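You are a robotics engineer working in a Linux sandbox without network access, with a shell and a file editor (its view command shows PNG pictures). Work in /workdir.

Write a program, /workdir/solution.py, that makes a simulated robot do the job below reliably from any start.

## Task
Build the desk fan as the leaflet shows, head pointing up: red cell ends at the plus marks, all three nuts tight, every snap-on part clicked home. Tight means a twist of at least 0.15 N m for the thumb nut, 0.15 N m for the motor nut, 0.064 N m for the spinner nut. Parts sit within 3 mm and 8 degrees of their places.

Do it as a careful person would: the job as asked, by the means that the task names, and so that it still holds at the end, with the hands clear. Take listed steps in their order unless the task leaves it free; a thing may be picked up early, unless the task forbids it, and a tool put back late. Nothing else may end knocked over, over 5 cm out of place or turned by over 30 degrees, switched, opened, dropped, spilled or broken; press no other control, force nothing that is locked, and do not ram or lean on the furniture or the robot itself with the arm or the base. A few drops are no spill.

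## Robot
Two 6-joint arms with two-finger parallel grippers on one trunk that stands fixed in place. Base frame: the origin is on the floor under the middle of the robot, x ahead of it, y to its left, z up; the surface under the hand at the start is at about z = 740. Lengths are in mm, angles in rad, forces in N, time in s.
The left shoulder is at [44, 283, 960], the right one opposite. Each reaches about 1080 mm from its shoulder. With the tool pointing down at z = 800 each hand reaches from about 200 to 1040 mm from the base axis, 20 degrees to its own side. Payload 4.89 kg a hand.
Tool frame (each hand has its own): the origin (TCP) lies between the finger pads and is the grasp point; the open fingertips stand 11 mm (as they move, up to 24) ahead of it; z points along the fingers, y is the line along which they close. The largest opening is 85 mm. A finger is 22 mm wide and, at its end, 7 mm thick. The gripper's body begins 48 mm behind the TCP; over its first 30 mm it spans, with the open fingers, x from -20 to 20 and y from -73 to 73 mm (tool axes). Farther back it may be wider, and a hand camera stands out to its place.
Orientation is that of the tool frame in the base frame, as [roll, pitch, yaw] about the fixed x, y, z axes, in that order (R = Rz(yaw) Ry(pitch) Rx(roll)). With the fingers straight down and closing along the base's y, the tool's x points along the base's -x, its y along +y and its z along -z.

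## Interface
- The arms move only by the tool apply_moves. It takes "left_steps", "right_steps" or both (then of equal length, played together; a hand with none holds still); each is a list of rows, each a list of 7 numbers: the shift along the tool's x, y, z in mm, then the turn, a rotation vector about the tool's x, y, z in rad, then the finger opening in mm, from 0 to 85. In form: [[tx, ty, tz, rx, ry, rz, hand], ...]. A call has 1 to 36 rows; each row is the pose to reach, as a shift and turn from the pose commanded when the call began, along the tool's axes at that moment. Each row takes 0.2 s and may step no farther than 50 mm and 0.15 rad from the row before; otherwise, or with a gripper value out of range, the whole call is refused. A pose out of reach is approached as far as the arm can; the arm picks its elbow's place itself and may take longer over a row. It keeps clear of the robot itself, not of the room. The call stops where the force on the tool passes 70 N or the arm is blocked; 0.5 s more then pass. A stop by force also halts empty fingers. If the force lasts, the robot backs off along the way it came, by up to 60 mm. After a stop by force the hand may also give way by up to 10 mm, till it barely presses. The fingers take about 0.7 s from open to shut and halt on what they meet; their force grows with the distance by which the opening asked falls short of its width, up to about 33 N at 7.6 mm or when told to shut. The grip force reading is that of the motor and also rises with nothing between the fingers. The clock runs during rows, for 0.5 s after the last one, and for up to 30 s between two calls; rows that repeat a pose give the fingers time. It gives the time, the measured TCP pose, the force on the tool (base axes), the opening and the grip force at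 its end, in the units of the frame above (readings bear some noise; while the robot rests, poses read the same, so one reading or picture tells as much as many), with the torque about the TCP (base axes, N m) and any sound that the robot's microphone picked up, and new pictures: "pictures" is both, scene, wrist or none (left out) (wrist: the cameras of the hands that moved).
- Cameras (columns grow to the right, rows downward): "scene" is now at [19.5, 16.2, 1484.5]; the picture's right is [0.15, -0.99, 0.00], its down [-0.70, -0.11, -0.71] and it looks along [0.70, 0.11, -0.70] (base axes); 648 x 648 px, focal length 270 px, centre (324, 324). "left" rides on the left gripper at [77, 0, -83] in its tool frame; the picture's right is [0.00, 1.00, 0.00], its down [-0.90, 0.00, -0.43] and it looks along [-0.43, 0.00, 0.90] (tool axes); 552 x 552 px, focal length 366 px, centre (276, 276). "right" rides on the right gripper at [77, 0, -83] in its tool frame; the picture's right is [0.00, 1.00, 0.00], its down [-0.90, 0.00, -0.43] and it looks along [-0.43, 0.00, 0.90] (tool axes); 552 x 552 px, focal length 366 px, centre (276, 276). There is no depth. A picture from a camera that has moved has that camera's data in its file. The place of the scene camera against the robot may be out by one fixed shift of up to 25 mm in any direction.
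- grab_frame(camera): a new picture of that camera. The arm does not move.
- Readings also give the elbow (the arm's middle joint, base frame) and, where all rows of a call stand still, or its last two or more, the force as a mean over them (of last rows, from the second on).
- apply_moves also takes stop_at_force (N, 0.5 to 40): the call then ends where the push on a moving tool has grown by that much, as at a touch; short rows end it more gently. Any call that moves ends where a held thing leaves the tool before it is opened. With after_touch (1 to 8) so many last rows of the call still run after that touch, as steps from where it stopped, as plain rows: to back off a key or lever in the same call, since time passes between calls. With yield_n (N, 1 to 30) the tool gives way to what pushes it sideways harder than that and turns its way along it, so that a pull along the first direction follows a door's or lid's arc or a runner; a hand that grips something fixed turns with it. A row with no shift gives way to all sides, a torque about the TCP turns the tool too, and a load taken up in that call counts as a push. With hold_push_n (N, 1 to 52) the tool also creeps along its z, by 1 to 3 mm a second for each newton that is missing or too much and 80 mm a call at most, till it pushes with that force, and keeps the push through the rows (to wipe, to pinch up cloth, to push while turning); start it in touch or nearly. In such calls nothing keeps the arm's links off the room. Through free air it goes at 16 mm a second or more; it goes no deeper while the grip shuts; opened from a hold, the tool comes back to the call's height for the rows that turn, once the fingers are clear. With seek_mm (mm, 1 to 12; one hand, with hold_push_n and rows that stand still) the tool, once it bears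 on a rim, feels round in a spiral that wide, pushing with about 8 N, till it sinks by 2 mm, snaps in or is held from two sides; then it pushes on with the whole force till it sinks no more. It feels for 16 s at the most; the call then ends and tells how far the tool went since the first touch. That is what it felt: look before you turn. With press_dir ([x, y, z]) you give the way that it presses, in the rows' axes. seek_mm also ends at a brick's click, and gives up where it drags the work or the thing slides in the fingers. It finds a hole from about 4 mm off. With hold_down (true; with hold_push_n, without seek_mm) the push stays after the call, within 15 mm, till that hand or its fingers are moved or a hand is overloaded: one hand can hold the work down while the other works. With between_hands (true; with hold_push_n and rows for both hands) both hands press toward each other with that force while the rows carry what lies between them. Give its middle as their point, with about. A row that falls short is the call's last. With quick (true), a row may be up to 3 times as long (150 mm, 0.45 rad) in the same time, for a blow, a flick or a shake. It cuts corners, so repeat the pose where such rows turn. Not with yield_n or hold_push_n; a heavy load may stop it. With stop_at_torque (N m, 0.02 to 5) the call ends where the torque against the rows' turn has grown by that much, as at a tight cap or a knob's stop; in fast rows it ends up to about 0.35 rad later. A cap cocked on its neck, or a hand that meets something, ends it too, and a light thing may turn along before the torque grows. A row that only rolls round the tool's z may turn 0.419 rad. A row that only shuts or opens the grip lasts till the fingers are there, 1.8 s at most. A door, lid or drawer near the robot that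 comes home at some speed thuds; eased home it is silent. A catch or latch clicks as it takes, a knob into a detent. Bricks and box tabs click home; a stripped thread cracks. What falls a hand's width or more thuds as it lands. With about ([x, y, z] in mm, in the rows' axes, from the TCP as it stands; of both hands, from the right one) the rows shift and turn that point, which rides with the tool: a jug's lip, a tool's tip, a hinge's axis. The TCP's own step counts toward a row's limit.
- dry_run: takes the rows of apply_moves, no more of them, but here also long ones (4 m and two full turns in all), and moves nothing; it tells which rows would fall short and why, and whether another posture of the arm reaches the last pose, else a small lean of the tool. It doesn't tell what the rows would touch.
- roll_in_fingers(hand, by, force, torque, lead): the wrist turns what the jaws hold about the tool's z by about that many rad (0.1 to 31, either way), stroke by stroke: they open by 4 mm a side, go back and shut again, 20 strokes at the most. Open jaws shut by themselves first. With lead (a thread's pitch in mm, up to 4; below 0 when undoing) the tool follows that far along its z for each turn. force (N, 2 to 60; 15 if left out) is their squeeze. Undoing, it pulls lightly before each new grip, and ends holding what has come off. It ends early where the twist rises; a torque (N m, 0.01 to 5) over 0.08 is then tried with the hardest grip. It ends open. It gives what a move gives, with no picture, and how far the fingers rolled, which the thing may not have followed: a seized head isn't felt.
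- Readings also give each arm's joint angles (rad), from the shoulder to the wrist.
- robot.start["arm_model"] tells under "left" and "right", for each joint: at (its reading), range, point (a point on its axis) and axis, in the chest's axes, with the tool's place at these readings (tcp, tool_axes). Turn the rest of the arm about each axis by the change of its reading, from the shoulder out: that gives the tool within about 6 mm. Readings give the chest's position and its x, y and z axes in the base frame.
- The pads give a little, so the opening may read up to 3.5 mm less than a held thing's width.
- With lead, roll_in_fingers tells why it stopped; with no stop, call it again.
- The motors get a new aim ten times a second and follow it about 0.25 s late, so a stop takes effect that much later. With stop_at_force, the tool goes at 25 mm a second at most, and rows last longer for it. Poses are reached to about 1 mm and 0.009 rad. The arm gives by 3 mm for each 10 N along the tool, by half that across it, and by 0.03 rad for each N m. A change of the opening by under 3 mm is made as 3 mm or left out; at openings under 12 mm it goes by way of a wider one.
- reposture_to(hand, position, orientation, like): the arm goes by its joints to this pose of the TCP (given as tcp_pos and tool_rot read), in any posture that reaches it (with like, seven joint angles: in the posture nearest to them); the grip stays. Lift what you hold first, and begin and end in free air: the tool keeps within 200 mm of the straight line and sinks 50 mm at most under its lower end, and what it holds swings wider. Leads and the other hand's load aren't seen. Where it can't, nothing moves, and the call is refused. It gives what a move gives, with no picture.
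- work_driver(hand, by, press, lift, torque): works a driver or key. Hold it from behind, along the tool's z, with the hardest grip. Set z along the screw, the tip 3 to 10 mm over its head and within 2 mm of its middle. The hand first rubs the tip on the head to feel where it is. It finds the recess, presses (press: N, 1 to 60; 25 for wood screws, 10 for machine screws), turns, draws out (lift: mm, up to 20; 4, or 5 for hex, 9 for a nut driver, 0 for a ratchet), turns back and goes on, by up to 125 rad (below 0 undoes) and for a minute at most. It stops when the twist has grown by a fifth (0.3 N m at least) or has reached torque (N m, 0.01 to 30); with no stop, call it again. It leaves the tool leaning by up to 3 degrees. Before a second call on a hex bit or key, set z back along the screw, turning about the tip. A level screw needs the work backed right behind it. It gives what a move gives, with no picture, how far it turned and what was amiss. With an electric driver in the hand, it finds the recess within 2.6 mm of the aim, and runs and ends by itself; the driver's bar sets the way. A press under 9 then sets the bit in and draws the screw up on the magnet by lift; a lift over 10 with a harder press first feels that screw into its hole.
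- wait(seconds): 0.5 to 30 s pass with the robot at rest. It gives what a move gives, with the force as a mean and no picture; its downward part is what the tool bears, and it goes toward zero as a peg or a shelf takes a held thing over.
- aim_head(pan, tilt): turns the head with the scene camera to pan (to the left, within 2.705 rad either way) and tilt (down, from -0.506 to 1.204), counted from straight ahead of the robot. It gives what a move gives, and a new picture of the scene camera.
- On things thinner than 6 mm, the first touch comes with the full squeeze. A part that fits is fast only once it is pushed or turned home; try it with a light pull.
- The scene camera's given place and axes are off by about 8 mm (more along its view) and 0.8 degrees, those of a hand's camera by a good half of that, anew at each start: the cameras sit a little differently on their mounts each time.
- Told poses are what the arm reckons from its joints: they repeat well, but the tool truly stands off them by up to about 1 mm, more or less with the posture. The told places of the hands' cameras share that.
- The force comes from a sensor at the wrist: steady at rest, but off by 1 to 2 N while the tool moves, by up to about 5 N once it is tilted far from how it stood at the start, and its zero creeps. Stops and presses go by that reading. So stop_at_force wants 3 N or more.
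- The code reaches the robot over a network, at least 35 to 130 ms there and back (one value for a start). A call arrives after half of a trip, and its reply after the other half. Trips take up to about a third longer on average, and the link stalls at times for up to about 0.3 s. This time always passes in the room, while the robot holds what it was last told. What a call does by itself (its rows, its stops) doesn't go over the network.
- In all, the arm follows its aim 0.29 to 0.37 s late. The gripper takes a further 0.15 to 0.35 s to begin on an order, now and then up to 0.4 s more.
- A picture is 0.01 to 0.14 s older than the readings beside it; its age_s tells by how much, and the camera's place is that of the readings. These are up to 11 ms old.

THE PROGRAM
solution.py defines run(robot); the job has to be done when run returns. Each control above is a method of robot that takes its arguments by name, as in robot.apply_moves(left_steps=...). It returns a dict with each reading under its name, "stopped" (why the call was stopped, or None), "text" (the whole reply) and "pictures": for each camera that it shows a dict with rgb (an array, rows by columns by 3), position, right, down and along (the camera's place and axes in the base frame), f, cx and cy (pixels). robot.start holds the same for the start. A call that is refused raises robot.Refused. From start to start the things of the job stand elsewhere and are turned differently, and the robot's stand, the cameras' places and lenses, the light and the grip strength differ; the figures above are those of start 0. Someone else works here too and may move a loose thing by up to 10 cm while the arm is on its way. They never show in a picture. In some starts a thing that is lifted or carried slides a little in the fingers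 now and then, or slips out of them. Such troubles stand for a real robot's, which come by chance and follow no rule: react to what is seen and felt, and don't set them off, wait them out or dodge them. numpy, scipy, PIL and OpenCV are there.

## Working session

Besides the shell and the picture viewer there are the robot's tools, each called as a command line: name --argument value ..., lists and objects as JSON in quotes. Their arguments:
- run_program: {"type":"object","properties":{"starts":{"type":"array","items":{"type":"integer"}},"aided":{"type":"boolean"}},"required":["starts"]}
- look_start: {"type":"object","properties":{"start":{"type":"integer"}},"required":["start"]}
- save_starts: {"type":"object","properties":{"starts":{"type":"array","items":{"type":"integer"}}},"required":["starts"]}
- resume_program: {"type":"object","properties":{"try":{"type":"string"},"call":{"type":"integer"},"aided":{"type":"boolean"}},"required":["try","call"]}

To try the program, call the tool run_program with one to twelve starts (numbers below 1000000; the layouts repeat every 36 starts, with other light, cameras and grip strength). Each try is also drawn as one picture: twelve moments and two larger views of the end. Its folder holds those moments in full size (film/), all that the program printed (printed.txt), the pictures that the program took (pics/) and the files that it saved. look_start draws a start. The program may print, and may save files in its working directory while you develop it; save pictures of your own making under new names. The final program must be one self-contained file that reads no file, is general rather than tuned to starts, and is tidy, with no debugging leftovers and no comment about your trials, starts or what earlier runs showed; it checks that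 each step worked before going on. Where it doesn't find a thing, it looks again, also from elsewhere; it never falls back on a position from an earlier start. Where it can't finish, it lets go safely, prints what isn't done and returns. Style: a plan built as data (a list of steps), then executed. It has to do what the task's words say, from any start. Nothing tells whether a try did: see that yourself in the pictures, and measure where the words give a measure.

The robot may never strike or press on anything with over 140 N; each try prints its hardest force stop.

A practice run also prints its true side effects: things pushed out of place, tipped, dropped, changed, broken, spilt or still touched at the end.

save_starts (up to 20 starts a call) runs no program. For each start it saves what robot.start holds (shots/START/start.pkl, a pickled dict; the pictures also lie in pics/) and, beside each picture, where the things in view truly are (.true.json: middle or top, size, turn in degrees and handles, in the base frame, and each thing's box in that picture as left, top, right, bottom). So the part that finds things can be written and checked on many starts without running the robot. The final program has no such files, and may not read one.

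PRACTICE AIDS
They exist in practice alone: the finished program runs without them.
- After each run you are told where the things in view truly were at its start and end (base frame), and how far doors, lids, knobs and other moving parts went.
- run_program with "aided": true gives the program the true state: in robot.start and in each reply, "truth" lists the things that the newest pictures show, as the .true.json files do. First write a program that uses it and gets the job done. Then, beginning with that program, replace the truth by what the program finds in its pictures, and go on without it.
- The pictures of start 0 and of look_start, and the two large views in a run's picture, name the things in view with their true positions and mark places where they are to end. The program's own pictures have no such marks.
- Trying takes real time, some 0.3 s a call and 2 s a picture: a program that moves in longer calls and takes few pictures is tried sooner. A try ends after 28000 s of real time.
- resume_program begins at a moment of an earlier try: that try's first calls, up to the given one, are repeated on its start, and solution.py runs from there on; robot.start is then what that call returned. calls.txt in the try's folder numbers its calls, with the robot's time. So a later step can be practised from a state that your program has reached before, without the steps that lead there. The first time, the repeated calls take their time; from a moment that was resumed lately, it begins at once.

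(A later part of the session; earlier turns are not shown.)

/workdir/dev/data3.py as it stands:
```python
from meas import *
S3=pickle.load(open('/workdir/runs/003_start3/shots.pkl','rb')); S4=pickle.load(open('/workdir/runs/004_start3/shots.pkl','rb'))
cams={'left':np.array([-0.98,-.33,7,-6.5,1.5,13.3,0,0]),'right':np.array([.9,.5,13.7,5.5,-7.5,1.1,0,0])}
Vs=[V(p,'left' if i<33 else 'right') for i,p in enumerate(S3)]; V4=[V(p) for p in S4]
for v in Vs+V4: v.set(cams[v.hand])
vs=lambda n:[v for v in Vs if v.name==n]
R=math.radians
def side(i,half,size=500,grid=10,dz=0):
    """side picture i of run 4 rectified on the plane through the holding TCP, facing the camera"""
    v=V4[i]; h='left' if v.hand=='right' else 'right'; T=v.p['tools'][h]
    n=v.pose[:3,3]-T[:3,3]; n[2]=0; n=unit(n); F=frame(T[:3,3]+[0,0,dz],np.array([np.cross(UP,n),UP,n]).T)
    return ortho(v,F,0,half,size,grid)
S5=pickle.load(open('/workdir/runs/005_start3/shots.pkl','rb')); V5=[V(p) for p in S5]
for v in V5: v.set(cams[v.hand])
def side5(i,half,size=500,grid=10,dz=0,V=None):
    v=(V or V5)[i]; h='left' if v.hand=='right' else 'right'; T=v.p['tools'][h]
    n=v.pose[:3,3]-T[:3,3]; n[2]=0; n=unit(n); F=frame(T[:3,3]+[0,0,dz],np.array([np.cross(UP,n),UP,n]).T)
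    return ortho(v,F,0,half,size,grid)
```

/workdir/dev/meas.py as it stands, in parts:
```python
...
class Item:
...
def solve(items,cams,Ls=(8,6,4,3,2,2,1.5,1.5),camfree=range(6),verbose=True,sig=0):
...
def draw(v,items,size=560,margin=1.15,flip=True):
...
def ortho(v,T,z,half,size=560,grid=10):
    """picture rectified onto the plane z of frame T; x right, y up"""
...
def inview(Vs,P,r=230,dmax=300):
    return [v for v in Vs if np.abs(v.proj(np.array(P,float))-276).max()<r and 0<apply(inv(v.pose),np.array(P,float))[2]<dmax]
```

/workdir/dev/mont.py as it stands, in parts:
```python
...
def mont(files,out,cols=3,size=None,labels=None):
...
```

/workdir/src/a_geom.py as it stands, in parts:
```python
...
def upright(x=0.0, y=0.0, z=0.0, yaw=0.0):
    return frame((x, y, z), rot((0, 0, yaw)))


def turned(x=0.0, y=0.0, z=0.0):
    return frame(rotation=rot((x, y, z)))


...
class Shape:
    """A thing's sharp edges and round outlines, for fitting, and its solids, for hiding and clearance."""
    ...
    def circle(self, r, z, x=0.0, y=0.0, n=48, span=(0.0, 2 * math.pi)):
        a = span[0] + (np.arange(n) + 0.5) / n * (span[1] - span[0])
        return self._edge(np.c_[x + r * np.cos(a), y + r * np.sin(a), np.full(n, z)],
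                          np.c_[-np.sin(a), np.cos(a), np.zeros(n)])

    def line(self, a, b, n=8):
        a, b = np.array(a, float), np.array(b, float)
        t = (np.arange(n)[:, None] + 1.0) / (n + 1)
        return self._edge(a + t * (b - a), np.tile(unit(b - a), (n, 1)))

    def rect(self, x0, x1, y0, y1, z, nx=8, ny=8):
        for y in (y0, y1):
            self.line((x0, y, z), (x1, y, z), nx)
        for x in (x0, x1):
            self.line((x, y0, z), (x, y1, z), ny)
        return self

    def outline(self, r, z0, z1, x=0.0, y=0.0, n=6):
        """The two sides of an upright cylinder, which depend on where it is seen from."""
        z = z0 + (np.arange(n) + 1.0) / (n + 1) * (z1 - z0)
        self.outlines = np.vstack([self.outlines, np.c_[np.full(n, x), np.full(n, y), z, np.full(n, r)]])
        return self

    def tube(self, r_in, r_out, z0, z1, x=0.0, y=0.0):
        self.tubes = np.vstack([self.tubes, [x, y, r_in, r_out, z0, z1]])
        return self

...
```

View /workdir/view/a.png

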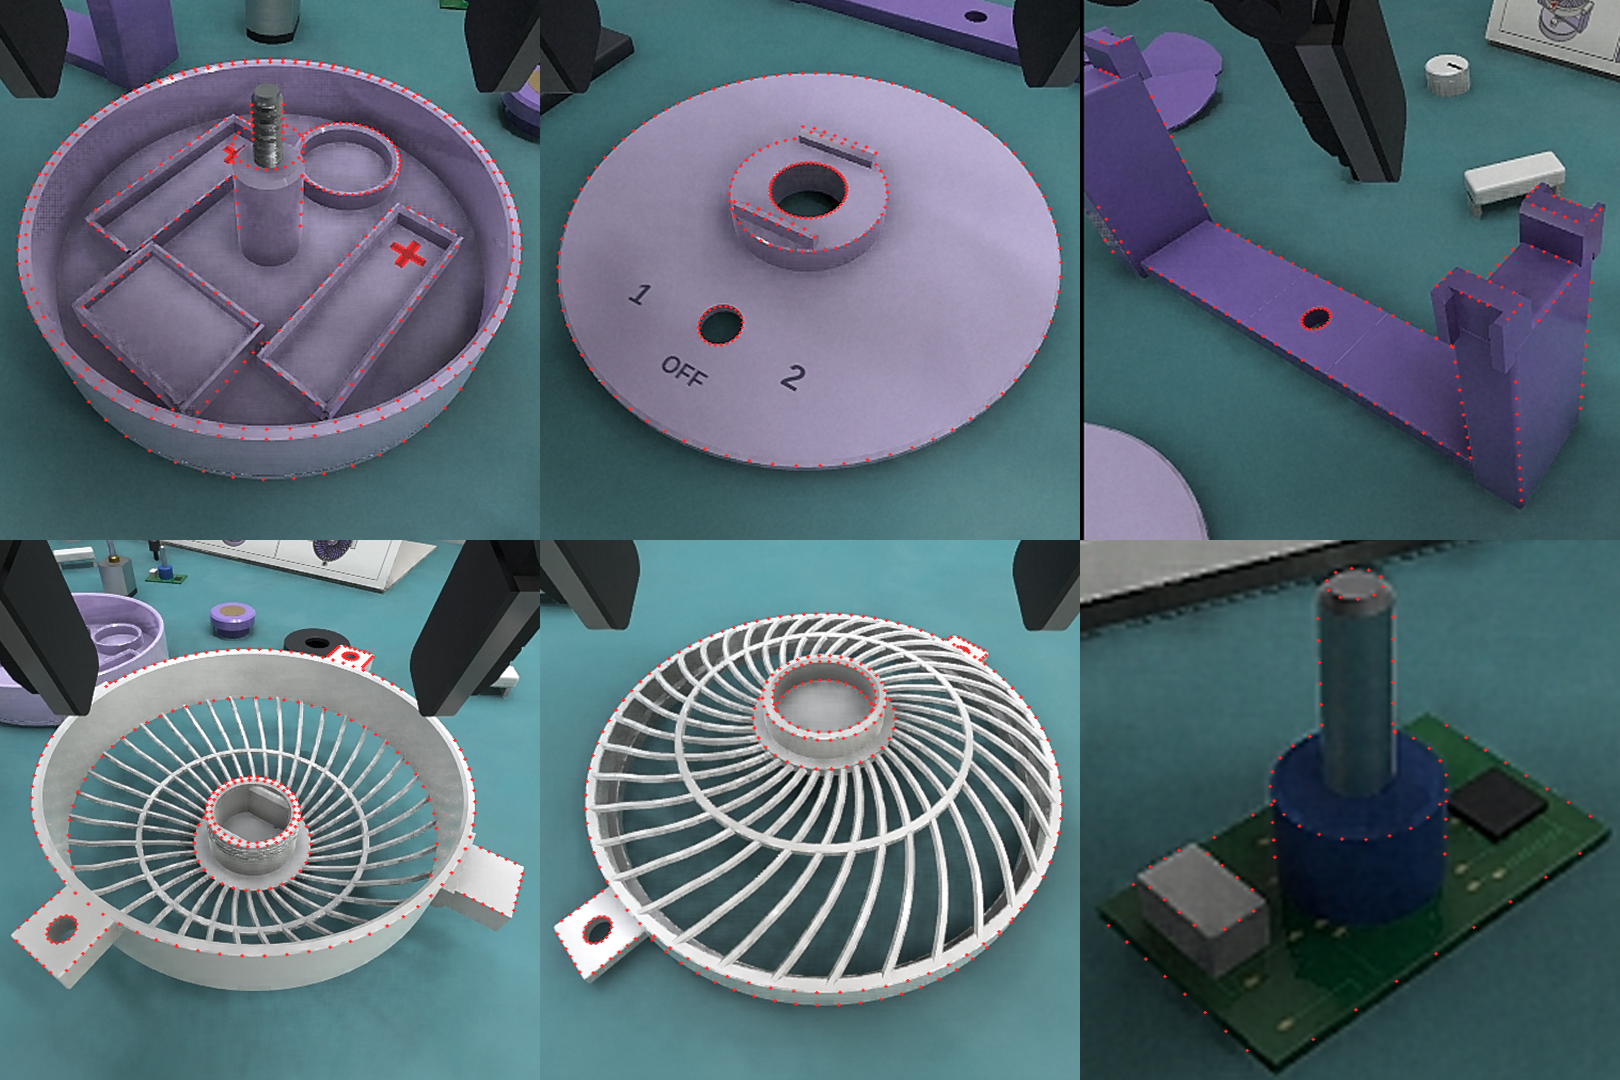

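```bash
cd /workdir
cat > dev/m6.py <<'E'
from data3 import *
W=Vs+[v for v in V4+V5 if v.name.endswith('_pre') or v.name in('fork','board')]
Z=739.3
def knob(r,h,r2,h2,r0,m0,m1,mw):
    return Shape().circle(r,h,n=32).circle(r2,h2,n=32).circle(r0,0.2,n=32).outline(r0,0,9).tube(0,r,0,h).tube(0,r2,0,h2).rect(-mw,mw,-m1,-m0,h,1,5)
def cap(w,l,h,h0,lw,ll):
    s=Shape().box(-w,w,-l,l,h0,h).rect(-w+.3,w-.3,-l+.3,l-.3,h-.3,5,12).rect(-w+.3,w-.3,-l+.3,l-.3,h0+.3,5,12)
    for g in(1,-1):
        s.box(-lw,lw,g*(ll-3),g*ll,0,h0).line((-lw,g*ll,0),(lw,g*ll,0),4)
        for e in(1,-1): s.line((e*lw,g*ll,0),(e*lw,g*ll,h0),3)
    return s
def tnut(r,h,ri,h0): return Shape().circle(r,h).circle(ri,h,n=20).circle(r,h0).outline(r,h0,h).tube(ri,r,h0,h)
def mnut(r,h,ri,r0): return Shape().circle(r,h).circle(ri,h,n=32).circle(r0,0).outline(r0,0,14).tube(ri,r,0,h)
def snut(r,h,r0): return Shape().circle(r,h,n=32).circle(r0,0,n=32).outline(r0,0,h).tube(0,r,0,h).tube(0,9,h,15)
def plug(g,h,r1,r,h1,h0,r0): return Shape().circle(g,h,n=32).circle(r1,h).circle(r,h1).circle(r,h0).outline(r,h0,h1,n=3).circle(r0,.5).tube(0,r,h0,h1).tube(0,r1,h0,h).tube(0,r0,0,h0)
def ballast(r1,h,r,h1): return Shape().circle(r1,h).circle(r,h1).outline(r,0,h1).tube(0,r,0,h1).tube(0,r1,0,h)
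def cell(r,a,b,c): return Shape().circle(r-.3,a,n=24).circle(r-.3,b,n=24).circle(r,c,n=24).outline(r,-32,32,n=16).tube(0,r,a,b)
def pin(r,h,h0,sr): return Shape().circle(r,h,n=24).circle(r,h0,n=24).outline(r,h0,h).tube(0,r,h0,h).outline(sr,1,h0).tube(0,sr,0,h0)
its=[Item(knob,dict(r=11,h=14,r2=12,h2=13,r0=12,m0=0,m1=10.5,mw=1),[941,297,Z,-5],inview(W,[941,297,748],220,200),fix=[2]),
Item(cap,dict(w=8,l=20.5,h=17,h0=8,lw=5,ll=20.5),[876,205,Z,56],inview(Vs+V5[39:],[876,205,748],220,210),fix=[2]),
Item(tnut,dict(r=14.3,h=16,ri=4.4,h0=5),[598,-38,Z,0],inview(W,[598,-38,748],220,220),fix=[2,3]),
Item(mnut,dict(r=24,h=17,ri=9,r0=24),[834.5,-118,Z,0],inview(W,[834,-118,748],220,200),fix=[2,3]),
Item(snut,dict(r=12.3,h=12,r0=12.3),[655,-331,Z,0],inview(W,[655,-331,748],220,200),fix=[2,3]),
Item(plug,dict(g=11,h=17,r1=17.5,r=19,h1=16,h0=9,r0=15),[845,-33.5,Z,0],inview(W,[845,-34,748],220,200),fix=[2,3]),
Item(ballast,dict(r1=15,h=20,r=16,h1=19),[585.4,92.6,Z,0],inview(W,[585,93,748],220,200),fix=[2,3]),
Item(cell,dict(r=9,a=-32.5,b=32.5,c=23.5),[693,486,Z+9,-98],inview(W,[693,486,748],220,200),fix=[2],pre=turned(0,math.pi/2,0)),
Item(pin,dict(r=6.5,h=21,h0=11,sr=2.75),[849.8,276.5,Z,0],[Vs[6],Vs[7],Vs[8],Vs[16],Vs[17],Vs[19],Vs[20]],fix=[2,3]),
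]
print([len(i.views) for i in its])
solve(its,cams,Ls=(4,3),camfree=[],sig=.4,verbose=False)
for it in its: it.free=[k for k in it.dims if not(it.fn==cell and k=='a')]
solve(its,cams,Ls=(3,3,2,2,1.5),camfree=[],sig=.4)
v=Vs[21]; T=upright(826.4,448.4,Z,R(-87))
mont([draw(it.views[min(1,len(it.views)-1)],it,300,1.15) for it in its]+[ortho(v,upright(829,448,Z,R(-87)),10,70,300,10)],'view/a.png',5)
# blade outline in polar
im=np.array(ortho(v,T,10,70,700,1000)).astype(float); m=((im[...,0]>im[...,1]*1.02)|(im.min(2)>170)).astype(np.uint8)
m=cv2.morphologyEx(m,cv2.MORPH_OPEN,np.ones((5,5))); cv2.circle(m,(350,350),85,0,-1)
for c in cv2.findContours(m,cv2.RETR_EXTERNAL,cv2.CHAIN_APPROX_NONE)[0]:
    if cv2.contourArea(c)>10000:
        q=(cv2.approxPolyDP(c,3,True)[:,0]-349.5)*[.2,-.2]; print([(round(float(np.hypot(*a))),round(math.degrees(math.atan2(a[1],a[0])))) for a in q])
E
python3 dev/m6.py
```

```text
[3, 3, 5, 5, 4, 5, 3, 3, 7]
knob x [941.484 297.299 739.3    -4.722] n 313 inl 0.92 med 0.11 {'r': 11.06, 'h': 13.68, 'r2': 12.01, 'h2': 12.56, 'r0': 12.03, 'm0': 1.0, 'm1': 11.0, 'mw': 1.33}
cap x [875.73  205.21  739.3    55.032] n 22 inl 0.82 med 0.11 {'w': 8.0, 'l': 20.5, 'h': 17.0, 'h0': 8.0, 'lw': 4.86, 'll': 20.56}
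tnut x [598.141 -37.961 739.3     0.   ] n 454 inl 0.59 med 0.47 {'r': 14.76, 'h': 16.13, 'ri': 4.33, 'h0': 5.54}
mnut x [ 834.744 -118.206  739.3      0.   ] n 538 inl 0.81 med 0.30 {'r': 24.12, 'h': 16.82, 'ri': 9.06, 'r0': 24.51}
snut x [ 655.633 -330.913  739.3      0.   ] n 217 inl 0.67 med 0.45 {'r': 12.71, 'h': 11.81, 'r0': 12.77}
plug x [845.299 -33.419 739.3     0.   ] n 767 inl 0.91 med 0.15 {'g': 11.11, 'h': 16.79, 'r1': 17.63, 'r': 19.13, 'h1': 15.16, 'h0': 8.55, 'r0': 14.89}
ballast x [585.567  92.867 739.3     0.   ] n 312 inl 0.97 med 0.11 {'r1': 15.0, 'h': 19.99, 'r': 15.97, 'h1': 18.99}
cell x [692.969 485.473 748.3   -97.708] n 228 inl 0.82 med 0.16 {'r': 9.19, 'b': 31.75, 'c': 22.94}
pin x [849.781 276.476 739.3     0.   ] n 266 inl 0.91 med 0.10 {'r': 6.47, 'h': 20.7, 'h0': 10.71, 'sr': 2.75}
[(17, -96), (34, -98), (48, -93), (57, -83), (63, -70), (65, -60), (66, -49), (65, -42), (61, -34), (52, -34), (35, -41), (25, -46), (17, -50), (17, -75)]
[(17, -166), (36, -169), (47, -165), (57, -155), (63, -142), (65, -133), (66, -121), (66, -114), (62, -106), (52, -105), (35, -113), (25, -118), (17, -121), (17, -143)]
[(62, 36), (61, 37), (59, 36), (57, 38), (52, 40), (42, 36), (39, 34), (24, 28), (17, 26), (17, 0), (17, -24), (35, -26), (47, -22), (49, -20), (57, -11), (62, 2), (65, 13), (66, 24), (65, 31)]
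[(35, 119), (47, 123), (49, 125), (57, 134), (62, 146), (65, 156), (67, 167), (66, 176), (62, -178), (52, -177), (36, 177), (26, 172), (17, 169), (17, 148), (17, 122)]
[(65, 104), (62, 110), (52, 112), (35, 105), (24, 101), (18, 100), (17, 75), (17, 49), (35, 47), (48, 51), (57, 61), (62, 75), (65, 84), (66, 95)]
```

View /workdir/view/a.png

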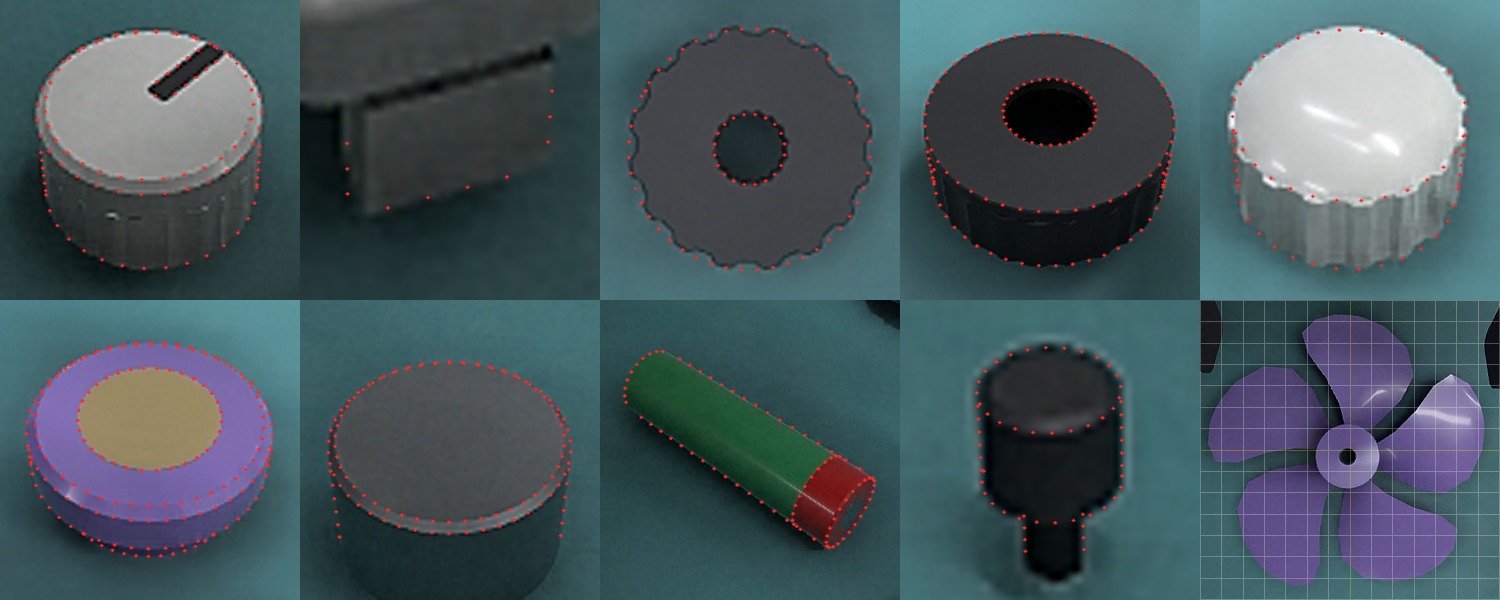

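```bash
cd /workdir; cat > dev/m7.py <<'E'
from data3 import *
W=Vs+[v for v in V4+V5 if v.name.endswith('_pre') or v.name in('fork','board')]
Z=739.3
P0=[(17,-24),(35,-26),(48,-21),(57,-11),(62.5,2),(65,12),(66,23),(65,31),(62,38),(52,39),(35,32),(25,27),(17,24)]
def rotor(**d):
    s=Shape().circle(14,21.6,n=32).circle(3.45,21.6,n=16).tube(3.4,14,0,21.6)
    P=np.array([[d[f'x{i}'],d[f'y{i}'],d[f'z{i}']] for i in range(len(P0))])
    for k in range(5):
        Q=P@rot((0,0,k*2*math.pi/5)).T
        for a,b in zip(Q,Q[1:]): s.line(a,b,4)
    return s
rotor.__code__
class It(Item):
    def pv(s): return False
    def sh(s,v=None): return s.fn(**s.dims)
for sg in (1,-1):
    d={}
    for i,(r,a) in enumerate(P0): d[f'x{i}']=r*math.cos(R(a)); d[f'y{i}']=r*math.sin(R(a)); d[f'z{i}']=9+sg*(a-5)*.2
    it=It(rotor,d,[826.4,448.4,Z,-87],Vs[21:24]+[V5[18]],list(d),fix=[2,3])
    solve([it],cams,Ls=(8,6,4,3,3,2,2,1.5),camfree=[],sig=.4,verbose=False); fr=it.free; it.free=[]; solve([it],cams,Ls=(1.5,),camfree=[])
    print([tuple(round(float(it.dims[f'{c}{i}']),1) for c in 'xyz') for i in range(len(P0))])
def cap(w,l,h,h0,lw,ll):
    s=Shape().box(-w+.6,w-.6,-l+.6,l-.6,h0+.6,h-.6).rect(-w+.35,w-.35,-l+.35,l-.35,h-.35,5,12).rect(-w+.35,w-.35,-l+.35,l-.35,h0+.35,5,12)
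    for g in(1,-1):
        s.box(-lw,lw,g*(ll-3),g*ll,0,h0).line((-lw,g*ll,0),(lw,g*ll,0),4)
        for e in(1,-1): s.line((e*lw,g*ll,0),(e*lw,g*ll,h0),3)
    return s
it=Item(cap,dict(w=8,l=20.5,h=17,h0=8,lw=5,ll=20.5),[876,205,Z,56],inview(Vs+V5[39:],[876,205,748],220,230),fix=[2]); it.free=list(it.dims)
solve([it],cams,Ls=(4,3,3,2,2,1.5),camfree=[],sig=.4)
mont([side5(1,160,500,20,60,V4),side5(29,80,500,5,-20,V4),side5(54,100,500,10,-30,V4)],'view/a.png',3)
E
sed -i 's/^def side5(i,half,size=500,grid=10,dz=0,V=None)/def side5(i,half,size=500,grid=10,dz=0,V=None)/' dev/data3.py; python3 dev/m7.py
```

```text
rotor x [826.396 448.462 739.3   -87.   ] n 1121 inl 0.96 med 0.13 {}
[(15.6, -6.9, 1.9), (33.7, -16.2, 1.9), (47.3, -18.6, 1.8), (59.3, -11.3, 1.9), (65.1, 2.6, 3.8), (65.3, 15.1, 6.7), (61.8, 25.7, 9.2), (55.8, 33.7, 11.3), (47.3, 37.4, 13.5), (39.3, 32.1, 13.4), (31.1, 20.6, 13.4), (21.4, 11.0, 13.4), (15.4, 7.2, 13.5)]
rotor x [826.409 448.458 739.3   -87.   ] n 1128 inl 0.84 med 0.15 {}
[(17.4, -7.8, 4.7), (31.5, -15.1, 14.2), (45.2, -17.6, 8.9), (59.2, -11.4, 1.8), (65.1, 2.5, 3.8), (65.2, 15.1, 6.7), (61.8, 25.7, 9.2), (55.8, 33.7, 11.3), (47.4, 37.4, 13.6), (39.3, 32.1, 13.2), (31.3, 20.7, 13.4), (21.4, 11.0, 13.4), (16.4, 7.8, 13.5)]
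cap x [875.678 205.034 739.3    56.104] n 299 inl 0.90 med 0.19 {'w': 8.09, 'l': 20.77, 'h': 16.2, 'h0': 8.43, 'lw': 4.51, 'll': 20.71}
```

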